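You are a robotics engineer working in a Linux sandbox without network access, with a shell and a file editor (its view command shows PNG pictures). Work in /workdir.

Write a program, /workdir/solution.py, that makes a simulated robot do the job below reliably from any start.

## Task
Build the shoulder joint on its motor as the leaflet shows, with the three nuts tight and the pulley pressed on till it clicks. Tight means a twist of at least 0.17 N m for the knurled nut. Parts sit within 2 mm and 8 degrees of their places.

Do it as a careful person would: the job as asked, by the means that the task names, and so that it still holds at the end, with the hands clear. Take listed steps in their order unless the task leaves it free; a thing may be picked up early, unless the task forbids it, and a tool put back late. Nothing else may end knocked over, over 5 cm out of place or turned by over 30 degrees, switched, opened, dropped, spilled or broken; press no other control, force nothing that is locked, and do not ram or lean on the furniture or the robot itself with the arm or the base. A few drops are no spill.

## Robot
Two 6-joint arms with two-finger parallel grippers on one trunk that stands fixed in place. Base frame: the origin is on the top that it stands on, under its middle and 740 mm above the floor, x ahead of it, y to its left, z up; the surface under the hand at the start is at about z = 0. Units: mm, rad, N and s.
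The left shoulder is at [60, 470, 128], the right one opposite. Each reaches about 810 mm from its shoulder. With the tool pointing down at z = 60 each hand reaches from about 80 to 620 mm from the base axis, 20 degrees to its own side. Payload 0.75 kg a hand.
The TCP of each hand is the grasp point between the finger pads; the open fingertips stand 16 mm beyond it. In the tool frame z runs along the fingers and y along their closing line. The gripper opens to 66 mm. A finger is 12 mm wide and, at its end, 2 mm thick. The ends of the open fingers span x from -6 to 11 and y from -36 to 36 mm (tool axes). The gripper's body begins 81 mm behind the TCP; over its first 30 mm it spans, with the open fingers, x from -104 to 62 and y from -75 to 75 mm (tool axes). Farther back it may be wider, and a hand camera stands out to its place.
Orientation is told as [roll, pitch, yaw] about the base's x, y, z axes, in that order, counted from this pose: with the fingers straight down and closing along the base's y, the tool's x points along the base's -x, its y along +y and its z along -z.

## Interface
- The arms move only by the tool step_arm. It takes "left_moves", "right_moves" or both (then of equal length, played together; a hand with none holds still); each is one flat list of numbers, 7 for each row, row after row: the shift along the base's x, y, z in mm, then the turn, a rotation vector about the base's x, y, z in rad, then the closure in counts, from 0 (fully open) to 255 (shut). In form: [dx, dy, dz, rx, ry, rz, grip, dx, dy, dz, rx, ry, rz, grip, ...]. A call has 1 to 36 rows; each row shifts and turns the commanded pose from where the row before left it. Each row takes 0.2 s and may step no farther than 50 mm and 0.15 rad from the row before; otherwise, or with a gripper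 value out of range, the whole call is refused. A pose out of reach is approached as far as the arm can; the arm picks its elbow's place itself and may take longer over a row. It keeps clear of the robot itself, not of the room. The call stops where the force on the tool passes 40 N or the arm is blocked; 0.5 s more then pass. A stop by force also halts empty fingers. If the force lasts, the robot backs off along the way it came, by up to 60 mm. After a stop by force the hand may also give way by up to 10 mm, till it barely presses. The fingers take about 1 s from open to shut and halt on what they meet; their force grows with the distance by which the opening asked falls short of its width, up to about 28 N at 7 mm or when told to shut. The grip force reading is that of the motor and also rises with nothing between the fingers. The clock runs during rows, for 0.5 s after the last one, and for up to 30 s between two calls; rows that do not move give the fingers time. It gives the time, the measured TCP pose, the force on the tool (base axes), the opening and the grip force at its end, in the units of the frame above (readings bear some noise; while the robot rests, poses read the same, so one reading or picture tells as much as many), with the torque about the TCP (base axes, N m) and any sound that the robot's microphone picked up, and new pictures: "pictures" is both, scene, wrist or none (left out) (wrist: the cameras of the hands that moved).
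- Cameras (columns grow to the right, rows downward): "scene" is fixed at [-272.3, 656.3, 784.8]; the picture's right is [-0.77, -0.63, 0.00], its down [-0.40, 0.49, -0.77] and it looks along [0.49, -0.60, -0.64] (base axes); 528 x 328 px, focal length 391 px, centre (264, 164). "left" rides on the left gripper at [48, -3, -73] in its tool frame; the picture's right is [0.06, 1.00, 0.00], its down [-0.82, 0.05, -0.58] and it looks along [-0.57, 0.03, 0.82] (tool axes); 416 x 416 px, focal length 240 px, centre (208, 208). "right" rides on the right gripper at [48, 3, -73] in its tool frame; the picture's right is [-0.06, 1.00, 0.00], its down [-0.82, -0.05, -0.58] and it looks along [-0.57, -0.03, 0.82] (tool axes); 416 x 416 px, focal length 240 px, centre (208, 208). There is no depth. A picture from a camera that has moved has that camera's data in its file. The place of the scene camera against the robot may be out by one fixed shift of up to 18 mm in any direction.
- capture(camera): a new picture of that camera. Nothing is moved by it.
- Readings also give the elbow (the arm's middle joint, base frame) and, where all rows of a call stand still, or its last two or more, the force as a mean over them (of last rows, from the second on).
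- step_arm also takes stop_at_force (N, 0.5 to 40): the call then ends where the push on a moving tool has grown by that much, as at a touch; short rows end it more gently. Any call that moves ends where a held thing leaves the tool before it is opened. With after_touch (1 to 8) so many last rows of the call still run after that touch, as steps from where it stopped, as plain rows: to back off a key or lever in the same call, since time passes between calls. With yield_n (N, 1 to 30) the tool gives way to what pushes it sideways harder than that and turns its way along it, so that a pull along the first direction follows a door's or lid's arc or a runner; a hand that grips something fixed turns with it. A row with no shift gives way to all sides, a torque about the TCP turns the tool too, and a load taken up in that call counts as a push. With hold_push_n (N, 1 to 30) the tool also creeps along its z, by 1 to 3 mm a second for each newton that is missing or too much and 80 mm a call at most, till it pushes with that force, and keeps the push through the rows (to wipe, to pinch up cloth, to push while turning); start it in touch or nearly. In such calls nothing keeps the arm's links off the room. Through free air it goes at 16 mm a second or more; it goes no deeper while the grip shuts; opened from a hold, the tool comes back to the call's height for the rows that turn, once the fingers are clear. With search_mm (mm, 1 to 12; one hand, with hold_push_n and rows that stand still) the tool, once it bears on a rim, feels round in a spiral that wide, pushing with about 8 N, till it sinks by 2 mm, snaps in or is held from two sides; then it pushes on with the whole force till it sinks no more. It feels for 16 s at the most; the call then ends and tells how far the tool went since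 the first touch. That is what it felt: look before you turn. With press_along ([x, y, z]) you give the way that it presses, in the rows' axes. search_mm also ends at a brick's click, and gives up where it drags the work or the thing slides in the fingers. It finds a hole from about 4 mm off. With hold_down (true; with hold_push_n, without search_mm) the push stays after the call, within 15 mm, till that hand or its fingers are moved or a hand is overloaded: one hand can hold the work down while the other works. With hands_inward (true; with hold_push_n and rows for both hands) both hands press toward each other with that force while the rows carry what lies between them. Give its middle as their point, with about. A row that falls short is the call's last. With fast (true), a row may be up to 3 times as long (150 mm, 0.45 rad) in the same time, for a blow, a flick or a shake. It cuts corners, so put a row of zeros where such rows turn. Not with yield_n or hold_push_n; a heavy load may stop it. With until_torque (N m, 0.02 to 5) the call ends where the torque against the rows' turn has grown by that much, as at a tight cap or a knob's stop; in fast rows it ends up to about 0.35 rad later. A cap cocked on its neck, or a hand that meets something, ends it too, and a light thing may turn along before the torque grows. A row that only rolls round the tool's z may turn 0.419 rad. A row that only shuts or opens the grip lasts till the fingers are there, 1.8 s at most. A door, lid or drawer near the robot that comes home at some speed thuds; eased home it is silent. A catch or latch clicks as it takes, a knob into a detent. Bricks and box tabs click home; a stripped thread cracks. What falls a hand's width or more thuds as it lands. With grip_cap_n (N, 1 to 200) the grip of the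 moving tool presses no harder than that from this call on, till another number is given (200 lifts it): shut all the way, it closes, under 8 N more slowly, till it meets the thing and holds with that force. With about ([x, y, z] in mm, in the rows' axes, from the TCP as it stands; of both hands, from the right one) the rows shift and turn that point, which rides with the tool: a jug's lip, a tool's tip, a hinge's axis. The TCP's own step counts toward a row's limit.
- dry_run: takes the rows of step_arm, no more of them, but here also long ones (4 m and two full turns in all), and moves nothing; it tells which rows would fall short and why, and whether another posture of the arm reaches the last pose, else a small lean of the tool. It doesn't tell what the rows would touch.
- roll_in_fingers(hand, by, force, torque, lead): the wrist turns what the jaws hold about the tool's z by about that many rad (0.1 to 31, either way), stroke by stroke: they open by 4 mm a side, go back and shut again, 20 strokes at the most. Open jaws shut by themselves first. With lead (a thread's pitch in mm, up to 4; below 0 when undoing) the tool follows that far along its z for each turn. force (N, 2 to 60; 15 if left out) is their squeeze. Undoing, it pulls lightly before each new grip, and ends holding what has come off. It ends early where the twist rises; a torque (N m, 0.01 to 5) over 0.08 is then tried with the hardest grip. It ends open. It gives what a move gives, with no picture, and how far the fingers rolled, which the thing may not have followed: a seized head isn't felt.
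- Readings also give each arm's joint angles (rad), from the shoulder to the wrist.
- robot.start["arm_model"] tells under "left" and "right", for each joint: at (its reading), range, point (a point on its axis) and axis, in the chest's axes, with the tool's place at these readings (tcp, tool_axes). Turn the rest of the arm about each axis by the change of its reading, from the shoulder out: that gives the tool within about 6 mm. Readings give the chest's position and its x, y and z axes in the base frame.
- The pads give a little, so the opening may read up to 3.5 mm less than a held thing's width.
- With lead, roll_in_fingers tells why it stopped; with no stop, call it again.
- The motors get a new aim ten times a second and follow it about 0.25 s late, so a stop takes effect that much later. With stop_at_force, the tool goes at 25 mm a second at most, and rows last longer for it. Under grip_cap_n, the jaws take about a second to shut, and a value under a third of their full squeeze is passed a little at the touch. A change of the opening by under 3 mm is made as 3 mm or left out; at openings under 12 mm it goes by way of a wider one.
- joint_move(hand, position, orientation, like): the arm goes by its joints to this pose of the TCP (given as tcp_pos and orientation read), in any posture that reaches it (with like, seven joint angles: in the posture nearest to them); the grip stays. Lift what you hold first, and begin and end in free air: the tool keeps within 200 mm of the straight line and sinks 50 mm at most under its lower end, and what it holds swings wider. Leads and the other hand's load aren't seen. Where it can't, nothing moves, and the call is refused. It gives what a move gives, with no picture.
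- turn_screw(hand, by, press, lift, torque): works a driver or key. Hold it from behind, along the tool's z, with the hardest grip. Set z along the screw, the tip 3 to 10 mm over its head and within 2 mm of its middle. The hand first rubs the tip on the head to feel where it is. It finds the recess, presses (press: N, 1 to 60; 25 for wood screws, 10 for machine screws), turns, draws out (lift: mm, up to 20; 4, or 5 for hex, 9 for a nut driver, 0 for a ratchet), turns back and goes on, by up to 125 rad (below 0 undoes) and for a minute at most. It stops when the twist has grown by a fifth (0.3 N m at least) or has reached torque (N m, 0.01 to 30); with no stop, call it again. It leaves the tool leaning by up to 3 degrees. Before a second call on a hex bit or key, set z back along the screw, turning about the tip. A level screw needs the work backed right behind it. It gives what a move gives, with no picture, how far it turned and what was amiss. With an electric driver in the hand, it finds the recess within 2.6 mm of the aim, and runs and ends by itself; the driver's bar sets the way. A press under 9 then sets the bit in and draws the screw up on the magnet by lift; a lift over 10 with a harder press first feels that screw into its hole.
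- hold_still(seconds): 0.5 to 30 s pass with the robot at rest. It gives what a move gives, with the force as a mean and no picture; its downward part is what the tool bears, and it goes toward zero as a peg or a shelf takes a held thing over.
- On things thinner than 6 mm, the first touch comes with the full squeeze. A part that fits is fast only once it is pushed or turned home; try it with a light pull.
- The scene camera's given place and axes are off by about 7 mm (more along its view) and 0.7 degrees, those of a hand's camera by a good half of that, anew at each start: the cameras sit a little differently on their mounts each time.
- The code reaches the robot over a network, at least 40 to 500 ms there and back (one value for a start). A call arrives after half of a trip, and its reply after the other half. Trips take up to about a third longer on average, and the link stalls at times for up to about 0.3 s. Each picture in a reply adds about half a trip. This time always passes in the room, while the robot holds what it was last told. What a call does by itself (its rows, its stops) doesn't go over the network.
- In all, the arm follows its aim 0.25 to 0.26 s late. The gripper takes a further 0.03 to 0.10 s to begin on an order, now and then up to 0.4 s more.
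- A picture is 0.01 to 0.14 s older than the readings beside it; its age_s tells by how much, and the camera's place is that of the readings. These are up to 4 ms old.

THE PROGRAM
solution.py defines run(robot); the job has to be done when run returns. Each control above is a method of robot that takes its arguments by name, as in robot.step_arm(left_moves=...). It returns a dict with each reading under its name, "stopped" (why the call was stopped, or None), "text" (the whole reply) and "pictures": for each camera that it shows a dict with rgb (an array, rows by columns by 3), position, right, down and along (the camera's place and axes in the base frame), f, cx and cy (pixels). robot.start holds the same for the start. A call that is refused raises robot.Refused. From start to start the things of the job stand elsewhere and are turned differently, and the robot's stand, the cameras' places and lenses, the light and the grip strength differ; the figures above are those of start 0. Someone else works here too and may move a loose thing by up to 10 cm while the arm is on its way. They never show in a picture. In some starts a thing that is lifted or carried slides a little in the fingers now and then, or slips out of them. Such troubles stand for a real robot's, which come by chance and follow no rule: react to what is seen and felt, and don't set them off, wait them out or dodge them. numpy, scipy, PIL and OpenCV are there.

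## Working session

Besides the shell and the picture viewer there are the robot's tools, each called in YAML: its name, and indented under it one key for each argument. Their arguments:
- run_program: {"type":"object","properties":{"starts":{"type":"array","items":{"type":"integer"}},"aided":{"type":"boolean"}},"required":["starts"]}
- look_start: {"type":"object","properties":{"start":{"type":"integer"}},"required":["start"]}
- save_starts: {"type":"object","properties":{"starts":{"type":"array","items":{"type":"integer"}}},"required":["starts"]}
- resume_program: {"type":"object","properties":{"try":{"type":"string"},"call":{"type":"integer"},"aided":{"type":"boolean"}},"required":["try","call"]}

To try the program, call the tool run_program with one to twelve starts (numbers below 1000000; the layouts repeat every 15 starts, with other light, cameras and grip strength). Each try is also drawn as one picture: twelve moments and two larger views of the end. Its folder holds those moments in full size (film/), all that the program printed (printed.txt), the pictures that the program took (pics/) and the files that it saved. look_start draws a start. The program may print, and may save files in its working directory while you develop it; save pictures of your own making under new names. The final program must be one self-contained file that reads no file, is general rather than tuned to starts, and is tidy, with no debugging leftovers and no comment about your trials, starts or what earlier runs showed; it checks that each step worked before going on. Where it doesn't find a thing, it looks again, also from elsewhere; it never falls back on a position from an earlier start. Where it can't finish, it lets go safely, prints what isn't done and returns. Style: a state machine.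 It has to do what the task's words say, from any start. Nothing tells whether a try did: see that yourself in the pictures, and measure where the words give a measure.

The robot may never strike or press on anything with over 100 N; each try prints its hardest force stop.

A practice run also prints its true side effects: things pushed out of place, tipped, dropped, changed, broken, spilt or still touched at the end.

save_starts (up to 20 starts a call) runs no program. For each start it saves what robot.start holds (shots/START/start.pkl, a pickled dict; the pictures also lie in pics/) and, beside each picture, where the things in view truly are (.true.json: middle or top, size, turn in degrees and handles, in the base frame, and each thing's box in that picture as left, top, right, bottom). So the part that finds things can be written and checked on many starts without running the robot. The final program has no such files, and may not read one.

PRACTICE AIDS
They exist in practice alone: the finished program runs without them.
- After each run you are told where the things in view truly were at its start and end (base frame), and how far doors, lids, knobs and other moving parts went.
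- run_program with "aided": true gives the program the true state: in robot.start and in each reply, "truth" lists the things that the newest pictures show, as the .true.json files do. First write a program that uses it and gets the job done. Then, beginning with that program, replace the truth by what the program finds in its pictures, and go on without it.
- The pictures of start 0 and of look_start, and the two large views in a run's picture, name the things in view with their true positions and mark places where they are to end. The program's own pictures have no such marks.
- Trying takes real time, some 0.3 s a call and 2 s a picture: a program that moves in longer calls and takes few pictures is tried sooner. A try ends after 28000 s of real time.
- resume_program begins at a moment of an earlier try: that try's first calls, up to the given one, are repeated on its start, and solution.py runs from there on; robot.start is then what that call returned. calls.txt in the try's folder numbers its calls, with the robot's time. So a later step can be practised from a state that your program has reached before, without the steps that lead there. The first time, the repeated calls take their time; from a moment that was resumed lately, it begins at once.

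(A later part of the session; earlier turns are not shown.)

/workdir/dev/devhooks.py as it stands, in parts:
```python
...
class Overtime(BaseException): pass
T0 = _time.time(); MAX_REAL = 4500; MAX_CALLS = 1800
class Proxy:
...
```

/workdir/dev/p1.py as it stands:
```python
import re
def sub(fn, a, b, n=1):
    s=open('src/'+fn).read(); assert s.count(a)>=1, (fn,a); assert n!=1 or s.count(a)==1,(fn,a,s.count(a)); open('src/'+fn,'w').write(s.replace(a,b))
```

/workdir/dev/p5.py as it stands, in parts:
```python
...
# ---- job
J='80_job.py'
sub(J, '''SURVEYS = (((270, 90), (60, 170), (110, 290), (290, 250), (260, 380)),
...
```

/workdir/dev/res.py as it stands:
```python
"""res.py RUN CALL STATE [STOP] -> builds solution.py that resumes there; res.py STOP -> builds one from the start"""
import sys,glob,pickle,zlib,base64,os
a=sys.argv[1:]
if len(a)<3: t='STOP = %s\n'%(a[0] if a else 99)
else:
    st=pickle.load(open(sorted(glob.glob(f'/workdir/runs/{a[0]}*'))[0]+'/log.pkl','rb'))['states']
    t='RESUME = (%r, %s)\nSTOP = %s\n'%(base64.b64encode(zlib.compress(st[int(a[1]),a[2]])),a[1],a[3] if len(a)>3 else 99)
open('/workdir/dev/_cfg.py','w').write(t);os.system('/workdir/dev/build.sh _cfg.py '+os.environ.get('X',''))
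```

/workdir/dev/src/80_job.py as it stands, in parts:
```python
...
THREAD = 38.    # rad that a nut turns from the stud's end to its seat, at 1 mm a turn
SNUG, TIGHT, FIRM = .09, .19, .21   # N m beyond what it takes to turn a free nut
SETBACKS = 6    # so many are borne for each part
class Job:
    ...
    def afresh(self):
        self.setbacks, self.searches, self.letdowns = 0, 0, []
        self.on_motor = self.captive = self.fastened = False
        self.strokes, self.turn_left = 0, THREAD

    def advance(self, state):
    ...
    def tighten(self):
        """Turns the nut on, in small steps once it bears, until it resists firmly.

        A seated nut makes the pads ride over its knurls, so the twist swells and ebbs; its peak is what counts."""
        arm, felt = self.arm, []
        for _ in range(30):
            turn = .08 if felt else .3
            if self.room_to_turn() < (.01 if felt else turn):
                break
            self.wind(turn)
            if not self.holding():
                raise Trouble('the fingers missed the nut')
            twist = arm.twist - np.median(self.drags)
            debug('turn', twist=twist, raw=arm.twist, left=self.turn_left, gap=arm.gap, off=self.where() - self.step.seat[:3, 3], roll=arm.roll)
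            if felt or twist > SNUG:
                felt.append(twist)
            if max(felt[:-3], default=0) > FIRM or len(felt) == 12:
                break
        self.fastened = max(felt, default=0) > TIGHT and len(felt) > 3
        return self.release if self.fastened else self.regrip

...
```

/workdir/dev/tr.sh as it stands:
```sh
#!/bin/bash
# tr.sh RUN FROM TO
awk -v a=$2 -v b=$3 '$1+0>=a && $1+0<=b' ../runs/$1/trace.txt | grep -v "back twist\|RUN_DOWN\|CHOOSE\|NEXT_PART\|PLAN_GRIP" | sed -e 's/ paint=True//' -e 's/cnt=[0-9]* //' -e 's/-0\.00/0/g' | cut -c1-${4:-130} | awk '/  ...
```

```bash
cd /workdir/dev; grep -v "^ *[0-9]* root .* 0\.0  *0\.[0-9]" /workdir/tmp/top.txt | sed -n 20,60p; ./tr.sh 026_start7 168 400 150
```

```text
   41 root      20   0       0      0      0 S   0.1   0.0   0:02.97 kcompactd0
 6713 agent     20   0  395700  83488  45340 S   0.1   2.0   0:00.35 python3.13
13:24:21
  439 root      20   0   32632  15360   5560 S   0.4   0.4   3:04.45 python3.13
    1 root      10 -10   66524  13720   9960 S   0.2   0.3   2:30.57 process_a+
 5428 root      20   0       0      0      0 I   0.2   0.0   0:37.52 kdamond.0
13:24:36
  439 root      20   0   32632  15360   5560 S   0.4   0.4   3:04.52 python3.13
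    1 root      10 -10   66524  13720   9960 S   0.2   0.3   2:30.61 process_a+
 5428 root      20   0       0      0      0 I   0.2   0.0   0:37.56 kdamond.0
 6713 agent     20   0  395700  83488  45340 S   0.1   2.0   0:00.36 python3.13
13:24:51
  439 root      20   0   32632  15360   5560 S   0.5   0.4   3:04.59 python3.13
 5428 root      20   0       0      0      0 I   0.3   0.0   0:37.61 kdamond.0
    1 root      10 -10   66524  13720   9960 S   0.2   0.3   2:30.64 process_a+
 6713 agent     20   0  395700  83488  45340 S   0.1   2.0   0:00.37 python3.13
13:25:06
  439 root      20   0   32632  15360   5560 S   0.4   0.4   3:04.65 python3.13
 5428 root      20   0       0      0      0 I   0.3   0.0   0:37.65 kdamond.0
    1 root      10 -10   66524  13720   9960 S   0.2   0.3   2:30.68 process_a+
 6713 agent     20   0  395700  83488  45340 S   0.1   2.0   0:00.38 python3.13
13:25:21
  439 root      20   0   32632  15360   5560 S   0.4   0.4   3:04.71 python3.13
    1 root      10 -10   66520  13716   9960 S   0.3   0.3   2:30.72 process_a+
 5428 root      20   0       0      0      0 I   0.2   0.0   0:37.68 kdamond.0
 6713 agent     20   0  395700  83488  45340 S   0.1   2.0   0:00.39 python3.13
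13:25:37
  439 root      20   0   32632  15360   5560 S   0.4   0.4   3:04.78 python3.13
 5428 root      20   0       0      0      0 I   0.2   0.0   0:37.72 kdamond.0
    1 root      10 -10   66524  13720   9960 S   0.1   0.3   2:30.74 process_a+
13:25:52
  439 root      20   0   32632  15360   5560 S   0.4   0.4   3:04.84 python3.13
    1 root      10 -10   66524  13720   9960 S   0.2   0.3   2:30.78 process_a+
 5428 root      20   0       0      0      0 I   0.2   0.0   0:37.76 kdamond.0
13:26:07
  439 root      20   0   32632  15360   5560 S   0.4   0.4   3:04.90 python3.13
    1 root      10 -10   66524  13720   9960 S   0.3   0.3   2:30.82 process_a+
 5428 root      20   0       0      0      0 I   0.2   0.0   0:37.80 kdamond.0
 6713 agent     20   0  395700  83488  45340 S   0.1   2.0   0:00.41 python3.13
13:26:22
  439 root      20   0   32632  15360   5560 S   0.4   0.4   3:04.96 python3.13
  169 choose kind=nut cost=8.82 at=[296.46 337.25 -0.17] roll=-0.36 lean=0.00
169 APPROACH nut t=0
  170 refit score=0.77 d=[-0.75 0.58 -0.12 0 0.00 0] z=-0.28
170 TAKE nut t=355.6
  171 refit score=0.66 d=[-0.40 -0.11 0.52 0 0.01 0.00] z=0.23
  173 take off=[-0.45 0.52 -0.33]
  174 held score=0.61 d=[-1.01 0.10 -0.63 -0.02 0.59 0] gap=23.70
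174 CARRY nut t=363.9
  175 held score=0.75 d=[0.03 -0.12 -0.46 -0.29 0.14 0] gap=23.70
  175 motor score=0.83 d=[-0.45 0.89 -0.05 -0.28 -0.11 0.17]
175 ALIGN nut t=369.8
  176 held score=0.76 d=[-0.19 -0.01 0.12 -0.05 0.35 0.00] gap=23.70
  176 motor score=0.79 d=[-0.23 0.76 -0.05 -0.23 -0.13 0.27]
  180 hover off=[0.54 -0.17 3.54]
180 INSERT nut t=375.9
  181 sink off=[-0.10 -0.67 0.95] z=40.75 Fz=2.00
  182 sink off=[-0.37 -0.75 -0.35] z=39.45 Fz=-0.10
182 CATCH_THREAD nut t=378.7
  183 wind off=[-0.42 -0.26 6.13] twist=0.15 Fz=1.40
  184 wind off=[-0.21 -0.29 6.50] twist=0.12 Fz=-1.10
  185 wind off=[-0.01 0.28 6.26] twist=0.17 Fz=8.30
  186 pull rose=0.10 Fz=-12.70
186 REGRIP nut t=385.4
  187 check score=0.70 d=[0.08 -0.08 5.41 -1.02 1.25 0] | score=0.71 d=[0.21 0.54 -0.03 -0.15 -0.12 0]
  190 regrip left=35.68 held=[0.27 -0.21 18.92] tilt=0.66
  191 spin turn=4.79 left=30.90 twist=0.12 gap=24.00 off=[0.47 0.59 5.48]
191 REGRIP nut t=397.0
  192 check score=0.68 d=[0.24 -0.08 4.73 -0.61 0.81 0] | score=0.73 d=[0.03 0.34 0.26 -0.17 -0.08 -0.07]
  193 regrip left=30.44 held=[0.40 0.73 20.93] tilt=0.62
  194 spin turn=4.79 left=25.65 twist=0.14 gap=23.40 off=[1.35 2.03 5.48]
194 REGRIP nut t=407.1
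  195 check score=0.66 d=[0.12 -0.16 4.01 -0.92 0.97 0] | score=0.74 d=[0.37 0.47 0.08 -0.18 -0.12 -0.12]
  200 regrip left=25.46 held=[-0.22 -0.80 18.93] tilt=0.85
  201 spin turn=4.79 left=20.67 twist=0.10 gap=23.10 off=[0.56 0.98 3.99]
201 REGRIP nut t=420.9
  202 check score=0.67 d=[0.26 -0.16 3.36 -0.82 0.60 0] | score=0.74 d=[0.29 0.49 0.15 -0.16 -0.14 -0.11]
  205 regrip left=20.85 held=[0.20 0.03 20.61] tilt=0.91
  206 spin turn=4.79 left=16.06 twist=0.14 gap=23.10 off=[1.29 1.34 3.02]
206 REGRIP nut t=432.8
  207 check score=0.68 d=[0.40 -0.29 2.90 -0.67 0.40 0] | score=0.74 d=[0.42 0.43 0.06 -0.15 -0.18 -0.04]
  209 regrip left=16.91 held=[-0.81 0.13 19.78] tilt=1.33
  210 spin turn=4.80 left=12.12 twist=0.13 gap=23.40 off=[0.97 1.23 2.75]
210 REGRIP nut t=443.6
  211 check score=0.70 d=[0.63 -0.31 2.51 -0.98 0.67 0] | score=0.74 d=[0.20 0.48 0.04 -0.16 -0.15 -0.11]
  212 regrip left=13.58 held=[-0.05 0.28 20.09] tilt=1.48
  213 spin turn=4.80 left=8.78 twist=0.13 gap=23.40 off=[0.63 1.01 2.15]
213 REGRIP nut t=453.6
  214 check score=0.67 d=[0.28 0.09 0.91 -0.06 0.21 0] | score=0.74 d=[0.19 0.46 -0.07 -0.16 -0.15 -0.13]
  216 regrip left=7.57 held=[-0.12 -0.03 19.54] tilt=1.36
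  217 spin turn=4.79 left=2.77 twist=0.12 gap=23.40 off=[0.93 1.04 0.60]
217 REGRIP nut t=464.8
  218 check score=0.69 d=[0.43 0.07 0.37 -0.14 0.19 0] | score=0.73 d=[0.30 0.44 0.11 -0.12 -0.13 -0.19]
  221 regrip left=2.59 held=[3.24 -0.55 19.69] tilt=0.86
221 TIGHTEN nut t=472.2
  222 turn twist=0.01 raw=0.14 left=2.29 gap=23.40 off=[0.63 0.46 0.79] roll=2.09
  223 turn twist=-0.02 raw=0.11 left=1.99 gap=23.40 off=[0.44 0.34 0.61] roll=1.79
  224 turn twist=-0.02 raw=0.11 left=1.69 gap=23.40 off=[0.52 0.43 0.71] roll=1.49
  225 turn twist=0.00 raw=0.13 left=1.39 gap=23.40 off=[0.45 0.68 0.50] roll=1.20
  226 turn twist=0.01 raw=0.14 left=1.09 gap=23.40 off=[0.48 0.69 0.38] roll=0.90
  227 turn twist=-0.03 raw=0.10 left=0.79 gap=23.40 off=[0.45 0.41 0.35] roll=0.61
  228 turn twist=-0.01 raw=0.12 left=0.49 gap=23.40 off=[0.21 0.48 0.34] roll=0.31
  229 turn twist=0.00 raw=0.13 left=0.19 gap=23.40 off=[0.17 0.40 0.31] roll=0.01
  230 turn twist=-0.01 raw=0.12 left=-0.11 gap=23.40 off=[0.17 0.56 0.18] roll=-0.29
  231 turn twist=0.00 raw=0.13 left=-0.41 gap=23.40 off=[0.13 0.44 0.16] roll=-0.58
  232 turn twist=0.07 raw=0.20 left=-0.71 gap=23.40 off=[0.02 0.55 0.54] roll=-0.88
  233 turn twist=0.12 raw=0.25 left=-1.01 gap=23.40 off=[-0.19 0.06 0.51] roll=-1.17
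  234 turn twist=0.16 raw=0.29 left=-1.09 gap=23.40 off=[-1.14 -2.34 0.29] roll=-1.24
  235 turn twist=0.21 raw=0.34 left=-1.17 gap=23.40 off=[-1.09 -3.50 0.28] roll=-1.31
  236 turn twist=0.23 raw=0.36 left=-1.25 gap=23.40 off=[-1.12 -3.38 0.38] roll=-1.38
  237 turn twist=0.17 raw=0.30 left=-1.33 gap=23.70 off=[-1.19 -3.08 0.37] roll=-1.45
  238 turn twist=0.15 raw=0.28 left=-1.41 gap=23.70 off=[-1.44 -2.58 0.57] roll=-1.52
238 RELEASE nut t=497.6
239 CHECK nut t=501.4
  239 motor score=0.70 d=[-1.16 -1.01 0.48 -0.17 -0.23 -2.18]
  239 MOTOR MOVED 
  239 check score=0.73 d=[0.18 -0.29 -0.01 0.21 0.07 0.00] | 
239 TICK_OFF nut t=501.4
  240 choose kind=nut cost=16.02 at=[310.12 231.89 -0.19] roll=-0.80 lean=0.00
240 APPROACH nut t=501.4
  241 refit score=0.62 d=[-0.18 0.53 -0.05 -0.01 0.00 0.00] z=-0.24
241 TAKE nut t=507.1
  242 refit score=0.73 d=[-0.47 -0.35 0.24 0.00 0.01 0] z=0.00
  246 take off=[-0.89 -0.22 -0.43]
  247 held score=0.82 d=[-0.13 0.06 -0.42 0.15 0.32 0.00] gap=23.70
247 CARRY nut t=516.9
  248 held score=0.61 d=[-0.08 0.06 -0.01 0.17 0.07 0] gap=23.70
  248 motor score=0.68 d=[-0.42 -1.16 -0.32 -0.30 -0.29 -0.55]
248 ALIGN nut t=521.0
  249 held score=0.77 d=[-0.12 -0.11 -0.02 -0.32 0.51 0] gap=23.70
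  249 motor score=0.64 d=[-0.19 -1.18 -0.72 0.03 -0.32 -0.25]
  249 hover off=[0.28 -0.31 3.11]
249 INSERT nut t=522.7
  250 sink off=[-0.37 -0.37 0.90] z=40.70 Fz=2.30
  251 sink off=[-0.42 -0.38 0.90] z=40.70 Fz=0.60
  252 rock off=[-0.56 -0.41 0.91] z=40.71 Fz=5.70
  253 rock off=[-0.54 -0.44 0.91] z=40.71 Fz=7.30
253 CATCH_THREAD nut t=532.6
  254 wind off=[-0.51 0.07 7.38] twist=0.13 Fz=1.50
  255 wind off=[-0.72 0.08 7.44] twist=0.10 Fz=-0.70
  256 wind off=[-0.36 0.56 7.17] twist=0.09 Fz=3.70
  257 pull rose=0.01 Fz=-9.50
257 REGRIP nut t=539.3
  258 check score=0.81 d=[0.69 -0.45 6.28 0.36 -0.35 0.00] | score=0.67 d=[-0.32 -1.24 0.09 -0.33 0.12 -0.24]
  260 regrip left=37.87 held=[0.50 -0.88 20.50] tilt=0.60
  261 spin turn=4.79 left=33.07 twist=0.12 gap=24.00 off=[0.26 -0.94 5.69]
261 REGRIP nut t=550.5
  262 check score=0.73 d=[0.31 -0.22 4.95 0.57 -0.03 0.00] | score=0.64 d=[-0.31 -0.95 0.15 -0.29 0.15 -0.12]
  264 regrip left=32.28 held=[-0.42 -0.46 20.17] tilt=0.51
  265 spin turn=4.79 left=27.49 twist=0.15 gap=24.00 off=[0.20 -0.41 4.11]
265 REGRIP nut t=561.3
  266 check score=0.77 d=[0.49 -0.33 4.50 0.41 -0.24 0.00] | score=0.66 d=[-0.49 -0.96 0.01 -0.24 0.08 -0.10]
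  267 regrip left=27.79 held=[0.21 -0.85 20.60] tilt=0.74
  268 spin turn=4.79 left=23.00 twist=0.15 gap=23.70 off=[-0.12 -0.91 3.97]
268 REGRIP nut t=571.0
  269 check score=0.78 d=[0.45 -0.37 3.80 0.05 -0.03 0.00] | score=0.65 d=[-0.44 -1.03 0.10 -0.23 0.11 -0.01]
  271 regrip left=23.35 held=[-0.32 -0.78 20.51] tilt=0.77
  272 spin turn=4.80 left=18.56 twist=0.13 gap=23.40 off=[-0.01 -0.76 2.87]
272 REGRIP nut t=582.1
  273 check score=0.77 d=[0.60 -0.39 3.15 0.35 -0.42 0.00] | score=0.66 d=[-0.58 -1.17 0.02 -0.25 0.08 -0.09]
  276 regrip left=19.06 held=[-0.05 -0.46 20.68] tilt=0.74
  277 spin turn=4.79 left=14.27 twist=0.15 gap=23.10 off=[-0.66 -1.59 2.38]
277 REGRIP nut t=594.0
  278 check score=0.73 d=[0.23 -0.27 1.85 0.14 0.05 0] | score=0.65 d=[-0.51 -0.99 0.23 -0.23 0.14 0.24]
  279 regrip left=13.22 held=[-0.26 0.27 20.16] tilt=0.49
  280 spin turn=4.79 left=8.42 twist=0.16 gap=23.10 off=[-0.53 -1.31 1.69]
280 REGRIP nut t=603.9
  281 check score=0.73 d=[0.25 -0.31 1.08 0.18 0.06 0.00] | score=0.66 d=[-0.39 -1.19 0.18 -0.28 0.06 0.18]
  281 regrip left=7.76 held=[-0.07 -0.44 20.65] tilt=0.64
  282 spin turn=4.79 left=2.97 twist=0.15 gap=23.40 off=[-0.47 -1.03 0.69]
282 REGRIP nut t=612.7
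  283 check score=0.74 d=[0.23 -0.28 0.33 0.13 0.02 0.00] | score=0.66 d=[-0.35 -1.14 0.33 -0.25 0.10 0.22]
  285 regrip left=2.61 held=[3.28 0.44 20.38] tilt=1.01
285 TIGHTEN nut t=619.1
  286 turn twist=0.01 raw=0.15 left=2.31 gap=23.70 off=[-0.05 -1.59 0.59] roll=2.08
  287 turn twist=0.01 raw=0.15 left=2.01 gap=23.40 off=[-0.41 -1.90 0.71] roll=1.78
  288 turn twist=0.01 raw=0.15 left=1.71 gap=23.40 off=[-0.64 -1.77 0.72] roll=1.48
  289 turn twist=-0.04 raw=0.10 left=1.41 gap=23.40 off=[-0.53 -1.84 0.84] roll=1.18
  290 turn twist=-0.04 raw=0.10 left=1.11 gap=23.40 off=[-0.94 -1.68 0.45] roll=0.88
  291 turn twist=-0.03 raw=0.11 left=0.81 gap=23.40 off=[-1.01 -1.65 0.26] roll=0.59
  292 turn twist=0.01 raw=0.14 left=0.51 gap=23.40 off=[-1.22 -1.46 0.47] roll=0.29
  293 turn twist=0.01 raw=0.14 left=0.21 gap=23.40 off=[-1.03 -1.32 0.26] roll=-0.01
  294 turn twist=0.01 raw=0.14 left=-0.09 gap=23.40 off=[-1.17 -1.24 0.56] roll=-0.30
  295 turn twist=-0.01 raw=0.13 left=-0.39 gap=23.40 off=[-2.14 -1.39 0.55] roll=-0.60
  296 turn twist=0.04 raw=0.17 left=-0.69 gap=23.40 off=[-2.79 -1.33 0.62] roll=-0.90
  297 turn twist=0.15 raw=0.28 left=-0.99 gap=23.40 off=[-2.74 -1.02 0.50] roll=-1.18
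  298 turn twist=0.26 raw=0.39 left=-1.07 gap=23.40 off=[-2.89 -0.72 0.60] roll=-1.25
  299 turn twist=0.20 raw=0.33 left=-1.15 gap=23.70 off=[-3.30 -0.05 0.79] roll=-1.32
  300 turn twist=0.15 raw=0.28 left=-1.23 gap=23.70 off=[-3.37 0.41 0.89] roll=-1.39
  301 turn twist=0.10 raw=0.24 left=-1.31 gap=24.00 off=[-3.29 0.55 0.88] roll=-1.46
301 RELEASE nut t=642.8
302 CHECK nut t=646.8
  302 check score=0.81 d=[0.23 0.04 1.17 -0.04 0.15 0.00] | score=0.71 d=[-1.15 -1.06 0.14 -0.37 -0.30 1.01]
302 TICK_OFF nut t=646.8
  304 choose kind=pulley cost=61.27 at=[349.98 -314.50 -0.33] roll=2.12 lean=0.00
304 APPROACH pulley t=652.2
  305 refit score=0.80 d=[-0.60 -1.09 -0.84 -0.01 0.04 0] z=-1.17
305 TAKE pulley t=659.9
  306 refit score=0.73 d=[0.66 0.11 -0.64 -0.01 0.07 0.00] z=-1.81
  308 take off=[0.39 0.30 0.09]
  309 held score=0.88 d=[0.23 -0.05 -0.06 0.27 0.95 0.00] gap=38.10
309 CARRY pulley t=667.4
  310 held score=0.77 d=[0.20 0.03 -0.37 0.03 -0.25 0] gap=38.10
  310 motor score=0.69 d=[-1.23 -0.76 0.09 -0.08 -0.18 0.71]
310 ALIGN pulley t=673.9
  311 held score=0.77 d=[0.06 0 -0.09 0.02 -0.17 0] gap=38.10
  311 motor score=0.69 d=[-1.27 -0.81 0.12 -0.03 -0.21 0.73]
  318 hover off=[0.11 0.50 2.25]
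318 INSERT pulley t=682.4
  319 sink off=[-2.17 1.07 1.27] z=56.77 Fz=3.10
  320 sink off=[-2.08 0.95 0.88] z=56.38 Fz=2.30
  321 rock off=[-0.35 0.45 0.35] z=55.85 Fz=1.40
321 PRESS pulley t=688.7
  322 push force=3 F=[-1.9, -6.2, -1.3] z=[-1.47 -0.66 51.27] clicks=0 tilt=0.99
  323 push force=6 F=[2.1, 8.0, 11.0] z=[-1.84 -0.87 48.66] clicks=0 tilt=0.86
  324 push force=9 F=[1.1, 3.3, 16.0] z=[-2.01 -0.92 48.57] clicks=0 tilt=1.09
    325 step_arm says: heard: snap
  325 push force=12 F=[1.5, 4.3, 18.1] z=[-2.04 -0.70 47.38] clicks=1 tilt=1.25
325 RELEASE pulley t=696.7
326 CHECK pulley t=700.5
  326 check score=0.75 d=[-0.55 0.13 0.87 1.48 1.29 -0.01] | score=0.76 d=[-1.31 -0.21 -0.01 -0.07 -0.11 0.87]
326 TICK_OFF pulley t=700.5
326 FINISH  t=700.5
327 REPORT  t=705.0
```

```bash
cd /workdir/dev; pkill -f "seq 1 60"; for d in ../runs/024_start*; do echo $d $(grep -h " take gap" $d/trace.txt | sed 's/.*force=\([0-9.]*\).*/\1/' | sort -n | awk '{a[NR]=$1}END{print a[1],a[int(NR/2)+1],a[NR]}'); done; for d in ../runs/024_start*; do echo $d; awk '/TIGHTEN/{s="";m=0} / turn twist/{split($3,a,"=");s=s" "a[2]} /RELEASE nut/{print s}' $d/trace.txt; done
```

```text
../runs/024_start0 27.40 28.00 28.80
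../runs/024_start1 29.50 30.00 30.60
../runs/024_start10 23.60 24.00 24.20
../runs/024_start12 30.60 31.10 31.60
../runs/024_start13 32.60 33.10 33.50
../runs/024_start14 32.20 33.00 33.40
../runs/024_start3
../runs/024_start5 28.30 29.20 29.60
../runs/024_start6 28.40 29.00 29.40
../runs/024_start8 32.60 33.20 33.50
../runs/024_start0
 -0.01 0.02 0.04 0.06 0.19 0.21 0.29 0.20
 0.00 -0.02 -0.01 0.01 -0.02 -0.01 -0.01 -0.01 0.00 -0.04 -0.05 0.01 0.05 0.21 0.21 0.22 0.18
../runs/024_start1
 0.01 -0.01 0.00 0.04 -0.05 0.00 -0.03 0.03 0.02 -0.01 0.05 0.17 0.12 0.17 0.23 0.18
 0.03 0.01 -0.02 -0.03 -0.03 -0.00 -0.00 -0.02 0.02 -0.03 0.02 0.11 0.06 0.12 0.10 0.12 0.16 0.22 0.23 0.22
 0.21 0.20 0.18 0.11 0.10 0.02 0.16 0.20 0.28
../runs/024_start10
../runs/024_start12
../runs/024_start13
 -0.01 0.00 -0.05 0.00 -0.01 0.01 0.01 -0.03 -0.03 0.04 0.02 -0.02 0.07 0.17 0.12 0.17 0.24 0.28
../runs/024_start14
 0.01 -0.01 -0.02 -0.01 -0.03 0.00 0.02 0.02 0.30 0.31
../runs/024_start3
../runs/024_start5
 0.25 0.21
 0.02 0.03 0.00 0.03 -0.03 -0.03 -0.01 -0.04 0.00 0.02 -0.03 -0.02 -0.05 -0.01 0.06 0.15 0.14 0.15 0.21
../runs/024_start6
 0.10 0.08 0.11 0.10 0.17 0.19 0.16 0.20 0.25
../runs/024_start8
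```

```bash
cd /workdir/dev; cat > p6.py <<'E'
from p1 import sub
J='80_job.py'
sub(J, "SNUG, TIGHT, FIRM = .09, .19, .21", "SNUG, TIGHT, FIRM = .09, .17, .21")
sub(J, "        self.strokes, self.turn_left = 0, THREAD\n", "        self.strokes, self.bouts, self.turn_left = 0, 0, THREAD\n")
sub(J, "        self.fastened = max(felt, default=0) > TIGHT and len(felt) > 3\n", """        if len(felt) > 3:
            self.fastened = max(felt) > max(TIGHT, FIRM - .02 * self.bouts)
            self.bouts += 1
""")
E
python3 p6.py; sed -i 's/MAX_REAL = 4500/MAX_REAL = 4800/; s/MAX_CALLS = 1800/MAX_CALLS = 1300/' devhooks.py; python3 res.py; tail -3 ../solution.py
```

```text
    finally:
        print('done', len(job.done), 'real', int(_time.time() - t0)); dump()
STOP = 99
```

run_program:
  starts: [17,18,19,23,24,26]

```text
start 17: the program ran to its end; ended at 1265 s after 521 calls; force stops 0; side effects: joint nut2 is still touched; picture: runs/027_start17/film.png
truly, at the start (base frame, mm): shoulder motor middle [195.0, -22.0, 43.0], turned -103.0 degrees; brass roller middle [76.0, 276.0, 19.0], turned -87.0 degrees; brass roller middle [79.0, 226.0, 19.0], turned -87.0 degrees; brass roller middle [82.0, 176.0, 19.0], turned -87.0 degrees; brass roller middle [85.0, 126.0, 19.0], turned -87.0 degrees; brass roller middle [126.0, 279.0, 19.0], turned -87.0 degrees; brass roller middle [129.0, 229.0, 19.0], turned -87.0 degrees; spacer sleeve middle [132.0, 179.0, 23.0], turned -87.0 degrees; spacer sleeve middle [135.0, 129.0, 23.0], turned -87.0 degrees; spacer sleeve middle [176.0, 282.0, 23.0], turned -87.0 degrees; nylon washer middle [184.0, 132.0, 17.0], turned -87.0 degrees; orange cam middle [335.0, 15.0, 5.0], turned -75.0 degrees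; orange lobed disc middle [105.0, -198.0, 5.0], turned -90.0 degrees; blue cam middle [278.0, 145.0, 5.0], turned -88.0 degrees; blue lobed disc middle [113.0, -293.0, 5.0], turned -83.0 degrees; three-armed cover middle [239.0, -190.0, 9.0], turned -69.0 degrees
truly, at the end (base frame, mm): shoulder motor middle [194.0, -20.0, 43.0], turned -105.0 degrees; brass roller middle [203.0, 14.0, 55.0], turned -57.0 degrees; brass roller middle [160.0, -30.0, 55.0], turned -56.0 degrees; brass roller middle [169.0, 4.0, 55.0], turned -74.0 degrees; brass roller middle [185.0, -54.0, 55.0], turned -121.0 degrees; spacer sleeve middle [249.0, -5.0, 59.0], turned -77.0 degrees; spacer sleeve middle [152.0, 20.0, 59.0], turned -107.0 degrees; orange lobed disc middle [191.0, -22.0, 48.0], turned -32.0 degrees; blue lobed disc middle [196.0, -19.0, 60.0], turned -32.0 degrees; output hub middle [194.0, -20.0, 74.0], turned -103.0 degrees; three-armed cover middle [190.0, -34.0, 82.0], turned -104.0 degrees; knurled nut middle [250.0, -5.0, 85.0], turned -3.0 degrees; knurled nut middle [152.0, 20.0, 85.0], turned -25.0 degrees; belt pulley middle [247.0, -320.0, 8.0], turned -77.0 degrees; peg board middle [130.0, 215.0, 11.0], turned -87.0 degrees; leaflet middle [501.0, 29.0, 133.0], turned -102.0 degrees
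approach: the orange disc is not where it was seen
approach: the sleeve is not where it was seen
EXC Overtime()
done 18 real 4814

start 18: the program ran to its end; ended at 1297 s after 565 calls; force stops 0; side effects: none; picture: runs/027_start18/film.png
truly, at the start (base frame, mm): shoulder motor middle [142.0, 16.0, 43.0], turned -90.0 degrees; brass roller middle [23.0, 284.0, 19.0], turned -78.0 degrees; brass roller middle [33.0, 235.0, 19.0], turned -78.0 degrees; brass roller middle [44.0, 187.0, 19.0], turned -78.0 degrees; brass roller middle [54.0, 138.0, 19.0], turned -78.0 degrees; brass roller middle [72.0, 295.0, 19.0], turned -78.0 degrees; brass roller middle [82.0, 246.0, 19.0], turned -78.0 degrees; spacer sleeve middle [92.0, 197.0, 23.0], turned -78.0 degrees; spacer sleeve middle [103.0, 148.0, 23.0], turned -78.0 degrees; spacer sleeve middle [120.0, 305.0, 23.0], turned -78.0 degrees; nylon washer middle [152.0, 159.0, 17.0], turned -78.0 degrees; orange cam middle [288.0, -2.0, 5.0], turned -99.0 degrees; orange lobed disc middle [109.0, -137.0, 5.0], turned -116.0 degrees; blue cam middle [309.0, 53.0, 5.0], turned -88.0 degrees; blue lobed disc middle [128.0, -287.0, 5.0], turned -100.0 degrees; output hub middle [1.0, -218.0, 27.0], turned -88.0 degrees
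truly, at the end (base frame, mm): shoulder motor middle [141.0, 18.0, 43.0], turned -89.0 degrees; brass roller middle [111.0, 35.0, 55.0], turned 5.0 degrees; brass roller middle [111.0, 0.0, 55.0], turned 13.0 degrees; brass roller middle [141.0, 53.0, 55.0], turned -71.0 degrees; brass roller middle [172.0, 36.0, 55.0], turned -113.0 degrees; spacer sleeve middle [191.0, 48.0, 58.0], turned -50.0 degrees; spacer sleeve middle [143.0, -40.0, 58.0], turned -78.0 degrees; spacer sleeve middle [91.0, 46.0, 58.0], turned -2.0 degrees; orange lobed disc middle [143.0, 17.0, 48.0], turned -162.0 degrees; blue lobed disc middle [140.0, 22.0, 60.0], turned 127.0 degrees; three-armed cover middle [154.0, 26.0, 81.0], turned 31.0 degrees; knurled nut middle [191.0, 48.0, 84.0], turned -43.0 degrees; knurled nut middle [90.0, 46.0, 90.0], turned -45.0 degrees; knurled nut middle [143.0, -40.0, 84.0], turned -162.0 degrees; belt pulley middle [244.0, -289.0, 8.0], turned -108.0 degrees; peg board middle [87.0, 222.0, 11.0], turned -78.0 degrees
EXC Overtime()
done 18 real 4804

start 19: the program ran to its end; ended at 377 s after 148 calls; force stops 0; side effects: none; picture: runs/027_start19/film.png
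truly, at the start (base frame, mm): shoulder motor middle [143.0, 10.0, 43.0], turned -85.0 degrees; brass roller middle [18.0, 288.0, 19.0], turned -68.0 degrees; brass roller middle [37.0, 242.0, 19.0], turned -68.0 degrees; brass roller middle [56.0, 195.0, 19.0], turned -68.0 degrees; brass roller middle [75.0, 149.0, 19.0], turned -68.0 degrees; brass roller middle [65.0, 307.0, 19.0], turned -68.0 degrees; brass roller middle [84.0, 261.0, 19.0], turned -68.0 degrees; spacer sleeve middle [103.0, 214.0, 23.0], turned -68.0 degrees; spacer sleeve middle [122.0, 168.0, 23.0], turned -68.0 degrees; spacer sleeve middle [111.0, 326.0, 23.0], turned -68.0 degrees; nylon washer middle [168.0, 187.0, 17.0], turned -68.0 degrees; orange cam middle [230.0, 125.0, 5.0], turned -123.0 degrees; orange lobed disc middle [7.0, -92.0, 5.0], turned -96.0 degrees; blue cam middle [237.0, 208.0, 5.0], turned -88.0 degrees; output hub middle [108.0, -333.0, 27.0], turned -81.0 degrees; three-armed cover middle [219.0, -199.0, 9.0], turned -70.0 degrees
truly, at the end (base frame, mm): shoulder motor middle [143.0, 10.0, 43.0], turned -85.0 degrees; brass roller middle [172.0, 31.0, 55.0], turned -80.0 degrees; brass roller middle [175.0, -4.0, 55.0], turned -41.0 degrees; brass roller middle [146.0, -24.0, 55.0], turned -51.0 degrees; brass roller middle [114.0, -9.0, 55.0], turned -32.0 degrees; brass roller middle [140.0, 45.0, 55.0], turned -52.0 degrees; brass roller middle [111.0, 26.0, 55.0], turned -28.0 degrees; spacer sleeve middle [103.0, 218.0, 23.0], turned -69.0 degrees; spacer sleeve middle [121.0, 172.0, 23.0], turned -69.0 degrees; spacer sleeve middle [113.0, 330.0, 23.0], turned -69.0 degrees; nylon washer middle [167.0, 190.0, 17.0], turned -69.0 degrees; orange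 cam middle [143.0, 8.0, 49.0], turned -86.0 degrees; orange lobed disc middle [7.0, -92.0, 5.0], turned -96.0 degrees; blue cam middle [237.0, 208.0, 5.0], turned -88.0 degrees; output hub middle [108.0, -333.0, 27.0], turned -81.0 degrees; three-armed cover middle [219.0, -199.0, 9.0], turned -70.0 degrees
plan_grip: the orange disc cannot be reached
plan_grip: the orange disc cannot be reached
plan_grip: the orange disc cannot be reached
plan_grip: the orange disc cannot be reached
plan_grip: the orange disc cannot be reached
plan_grip: the orange disc cannot be reached
plan_grip: the orange disc cannot be reached
Not done: orange disc, washer, blue cam, blue disc, hub, sleeve, sleeve, sleeve, cover, nut, nut, nut, pulley
done 7 real 464

start 23: the program ran to its end; ended at 745 s after 277 calls; force stops 0; side effects: none; picture: runs/027_start23/film.png
truly, at the start (base frame, mm): shoulder motor middle [179.0, 50.0, 43.0], turned -77.0 degrees; brass roller middle [-11.0, 329.0, 19.0], turned -84.0 degrees; brass roller middle [-6.0, 280.0, 19.0], turned -84.0 degrees; brass roller middle [-1.0, 230.0, 19.0], turned -84.0 degrees; brass roller middle [4.0, 180.0, 19.0], turned -84.0 degrees; brass roller middle [39.0, 334.0, 19.0], turned -84.0 degrees; brass roller middle [44.0, 285.0, 19.0], turned -84.0 degrees; spacer sleeve middle [49.0, 235.0, 23.0], turned -84.0 degrees; spacer sleeve middle [54.0, 185.0, 23.0], turned -84.0 degrees; spacer sleeve middle [89.0, 339.0, 23.0], turned -84.0 degrees; nylon washer middle [103.0, 190.0, 17.0], turned -84.0 degrees; orange cam middle [229.0, 187.0, 5.0], turned -106.0 degrees; orange lobed disc middle [36.0, -116.0, 5.0], turned -87.0 degrees; blue cam middle [295.0, 253.0, 5.0], turned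 -83.0 degrees; blue lobed disc middle [95.0, -254.0, 5.0], turned -91.0 degrees; output hub middle [166.0, -343.0, 27.0], turned -71.0 degrees
truly, at the end (base frame, mm): shoulder motor middle [179.0, 50.0, 43.0], turned -77.0 degrees; brass roller middle [171.0, 85.0, 55.0], turned -58.0 degrees; brass roller middle [205.0, 75.0, 55.0], turned -94.0 degrees; brass roller middle [187.0, 16.0, 55.0], turned -60.0 degrees; brass roller middle [145.0, 61.0, 55.0], turned -10.0 degrees; brass roller middle [153.0, 26.0, 55.0], turned -72.0 degrees; brass roller middle [213.0, 40.0, 55.0], turned -82.0 degrees; spacer sleeve middle [48.0, 239.0, 23.0], turned -86.0 degrees; spacer sleeve middle [52.0, 189.0, 23.0], turned -86.0 degrees; spacer sleeve middle [90.0, 342.0, 23.0], turned -86.0 degrees; nylon washer middle [102.0, 193.0, 17.0], turned -86.0 degrees; orange cam middle [180.0, 48.0, 49.0], turned -76.0 degrees; orange lobed disc middle [37.0, -117.0, 5.0], turned -87.0 degrees; blue cam middle [295.0, 253.0, 5.0], turned -83.0 degrees; blue lobed disc middle [95.0, -254.0, 5.0], turned -91.0 degrees; output hub middle [166.0, -343.0, 27.0], turned -71.0 degrees
insert: the orange disc does not go on
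insert: the orange disc does not go on
insert: the orange disc does not go on
insert: the orange disc does not go on
insert: the orange disc does not go on
insert: the orange disc does not go on
insert: the orange disc does not go on
Not done: orange disc, washer, blue cam, blue disc, hub, sleeve, sleeve, sleeve, cover, nut, nut, nut, pulley
done 7 real 1388

start 24: the program ran to its end; ended at 1350 s after 574 calls; force stops 0; side effects: none; picture: runs/027_start24/film.png
truly, at the start (base frame, mm): shoulder motor middle [200.0, -16.0, 43.0], turned -70.0 degrees; brass roller middle [29.0, 295.0, 19.0], turned -101.0 degrees; brass roller middle [19.0, 246.0, 19.0], turned -101.0 degrees; brass roller middle [9.0, 197.0, 19.0], turned -101.0 degrees; brass roller middle [-1.0, 148.0, 19.0], turned -101.0 degrees; brass roller middle [78.0, 286.0, 19.0], turned -101.0 degrees; brass roller middle [68.0, 237.0, 19.0], turned -101.0 degrees; spacer sleeve middle [58.0, 188.0, 23.0], turned -101.0 degrees; spacer sleeve middle [48.0, 139.0, 23.0], turned -101.0 degrees; spacer sleeve middle [127.0, 276.0, 23.0], turned -101.0 degrees; nylon washer middle [97.0, 129.0, 17.0], turned -101.0 degrees; orange cam middle [208.0, 101.0, 5.0], turned -66.0 degrees; orange lobed disc middle [9.0, -124.0, 5.0], turned -109.0 degrees; blue cam middle [279.0, 106.0, 5.0], turned -57.0 degrees; blue lobed disc middle [27.0, -278.0, 5.0], turned -76.0 degrees; output hub middle [231.0, -378.0, 27.0], turned -108.0 degrees
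truly, at the end (base frame, mm): shoulder motor middle [199.0, -17.0, 43.0], turned -74.0 degrees; brass roller middle [190.0, 16.0, 55.0], turned -66.0 degrees; brass roller middle [175.0, -42.0, 55.0], turned -96.0 degrees; spacer sleeve middle [239.0, 25.0, 58.0], turned -129.0 degrees; blue lobed disc middle [197.0, -14.0, 60.0], turned 141.0 degrees; output hub middle [199.0, -18.0, 74.0], turned -75.0 degrees; three-armed cover middle [203.0, -31.0, 81.0], turned -74.0 degrees; knurled nut middle [239.0, 24.0, 84.0], turned -125.0 degrees; knurled nut middle [143.0, -3.0, 84.0], turned -139.0 degrees; knurled nut middle [215.0, -73.0, 84.0], turned -124.0 degrees; belt pulley middle [199.0, -18.0, 100.0], turned -58.0 degrees; peg board middle [63.0, 216.0, 11.0], turned -102.0 degrees; leaflet middle [448.0, 91.0, 133.0], turned -97.0 degrees; parts bin middle [525.0, 410.0, 63.0], turned -87.0 degrees; filament spool middle [535.0, -480.0, 31.0], turned -71.0 degrees
approach: the cover is not where it was seen
The joint is built.
done 20 real 3666

start 26: the program ran to its end; ended at 368 s after 507 calls; force stops 0; side effects: none; picture: runs/027_start26/film.png
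truly, at the start (base frame, mm): shoulder motor middle [203.0, 61.0, 43.0], turned -83.0 degrees; brass roller middle [65.0, 341.0, 19.0], turned -88.0 degrees; brass roller middle [67.0, 291.0, 19.0], turned -88.0 degrees; spacer sleeve middle [122.0, 194.0, 23.0], turned -88.0 degrees; spacer sleeve middle [165.0, 346.0, 23.0], turned -88.0 degrees; nylon washer middle [171.0, 196.0, 17.0], turned -88.0 degrees; orange cam middle [267.0, 166.0, 5.0], turned -90.0 degrees; orange lobed disc middle [78.0, -91.0, 5.0], turned -68.0 degrees; blue cam middle [346.0, 147.0, 5.0], turned -108.0 degrees; blue lobed disc middle [44.0, -214.0, 5.0], turned -49.0 degrees; output hub middle [132.0, -319.0, 27.0], turned -85.0 degrees; three-armed cover middle [259.0, -101.0, 9.0], turned -68.0 degrees; knurled nut middle [336.0, 209.0, 7.0], turned -114.0 degrees; knurled nut middle [262.0, 333.0, 7.0], turned -82.0 degrees; knurled nut middle [294.0, 285.0, 7.0], turned -68.0 degrees; belt pulley middle [323.0, -235.0, 8.0], turned -108.0 degrees
truly, at the end (base frame, mm): shoulder motor middle [203.0, 61.0, 43.0], turned -83.0 degrees; brass roller middle [65.0, 342.0, 19.0], turned -88.0 degrees; brass roller middle [207.0, 26.0, 55.0], turned -71.0 degrees; brass roller middle [199.0, 96.0, 55.0], turned -72.0 degrees; brass roller middle [170.0, 74.0, 55.0], turned -50.0 degrees; brass roller middle [231.0, 82.0, 55.0], turned -117.0 degrees; brass roller middle [235.0, 47.0, 55.0], turned -77.0 degrees; spacer sleeve middle [121.0, 194.0, 23.0], turned -88.0 degrees; spacer sleeve middle [165.0, 345.0, 23.0], turned -88.0 degrees; nylon washer middle [171.0, 196.0, 17.0], turned -88.0 degrees; orange cam middle [203.0, 58.0, 49.0], turned -82.0 degrees; orange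 lobed disc middle [78.0, -91.0, 5.0], turned -68.0 degrees; blue cam middle [346.0, 147.0, 5.0], turned -108.0 degrees; blue lobed disc middle [44.0, -214.0, 5.0], turned -49.0 degrees; output hub middle [132.0, -319.0, 27.0], turned -85.0 degrees; three-armed cover middle [259.0, -101.0, 9.0], turned -68.0 degrees
take: the orange cam is not where it was seen
take: the left arm stopped short (stopped in row 7 (left hand): the arm was blocked (arm near the robot's body); the commanded pose is now the measured one)
plan_grip: the roller cannot be reached
take: the left arm stopped short (out of reach)
plan_grip: the roller cannot be reached
plan_grip: the roller cannot be reached
plan_grip: the roller cannot be reached
take: the left arm stopped short (stopped in row 7 (left hand): the arm was blocked (arm near the robot's body); the commanded pose is now the measured one)
plan_grip: the roller cannot be reached
plan_grip: the roller cannot be reached
plan_grip: the roller cannot be reached
plan_grip: the roller cannot be reached
plan_grip: the roller cannot be reached
plan_grip: the roller cannot be reached
plan_grip: the roller cannot be reached
plan_grip: the roller cannot be reached
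Not done: roller, orange disc, washer, blue cam, blue disc, hub, sleeve, sleeve, sleeve, cover, nut, nut, nut, pulley
done 6 real 560
```

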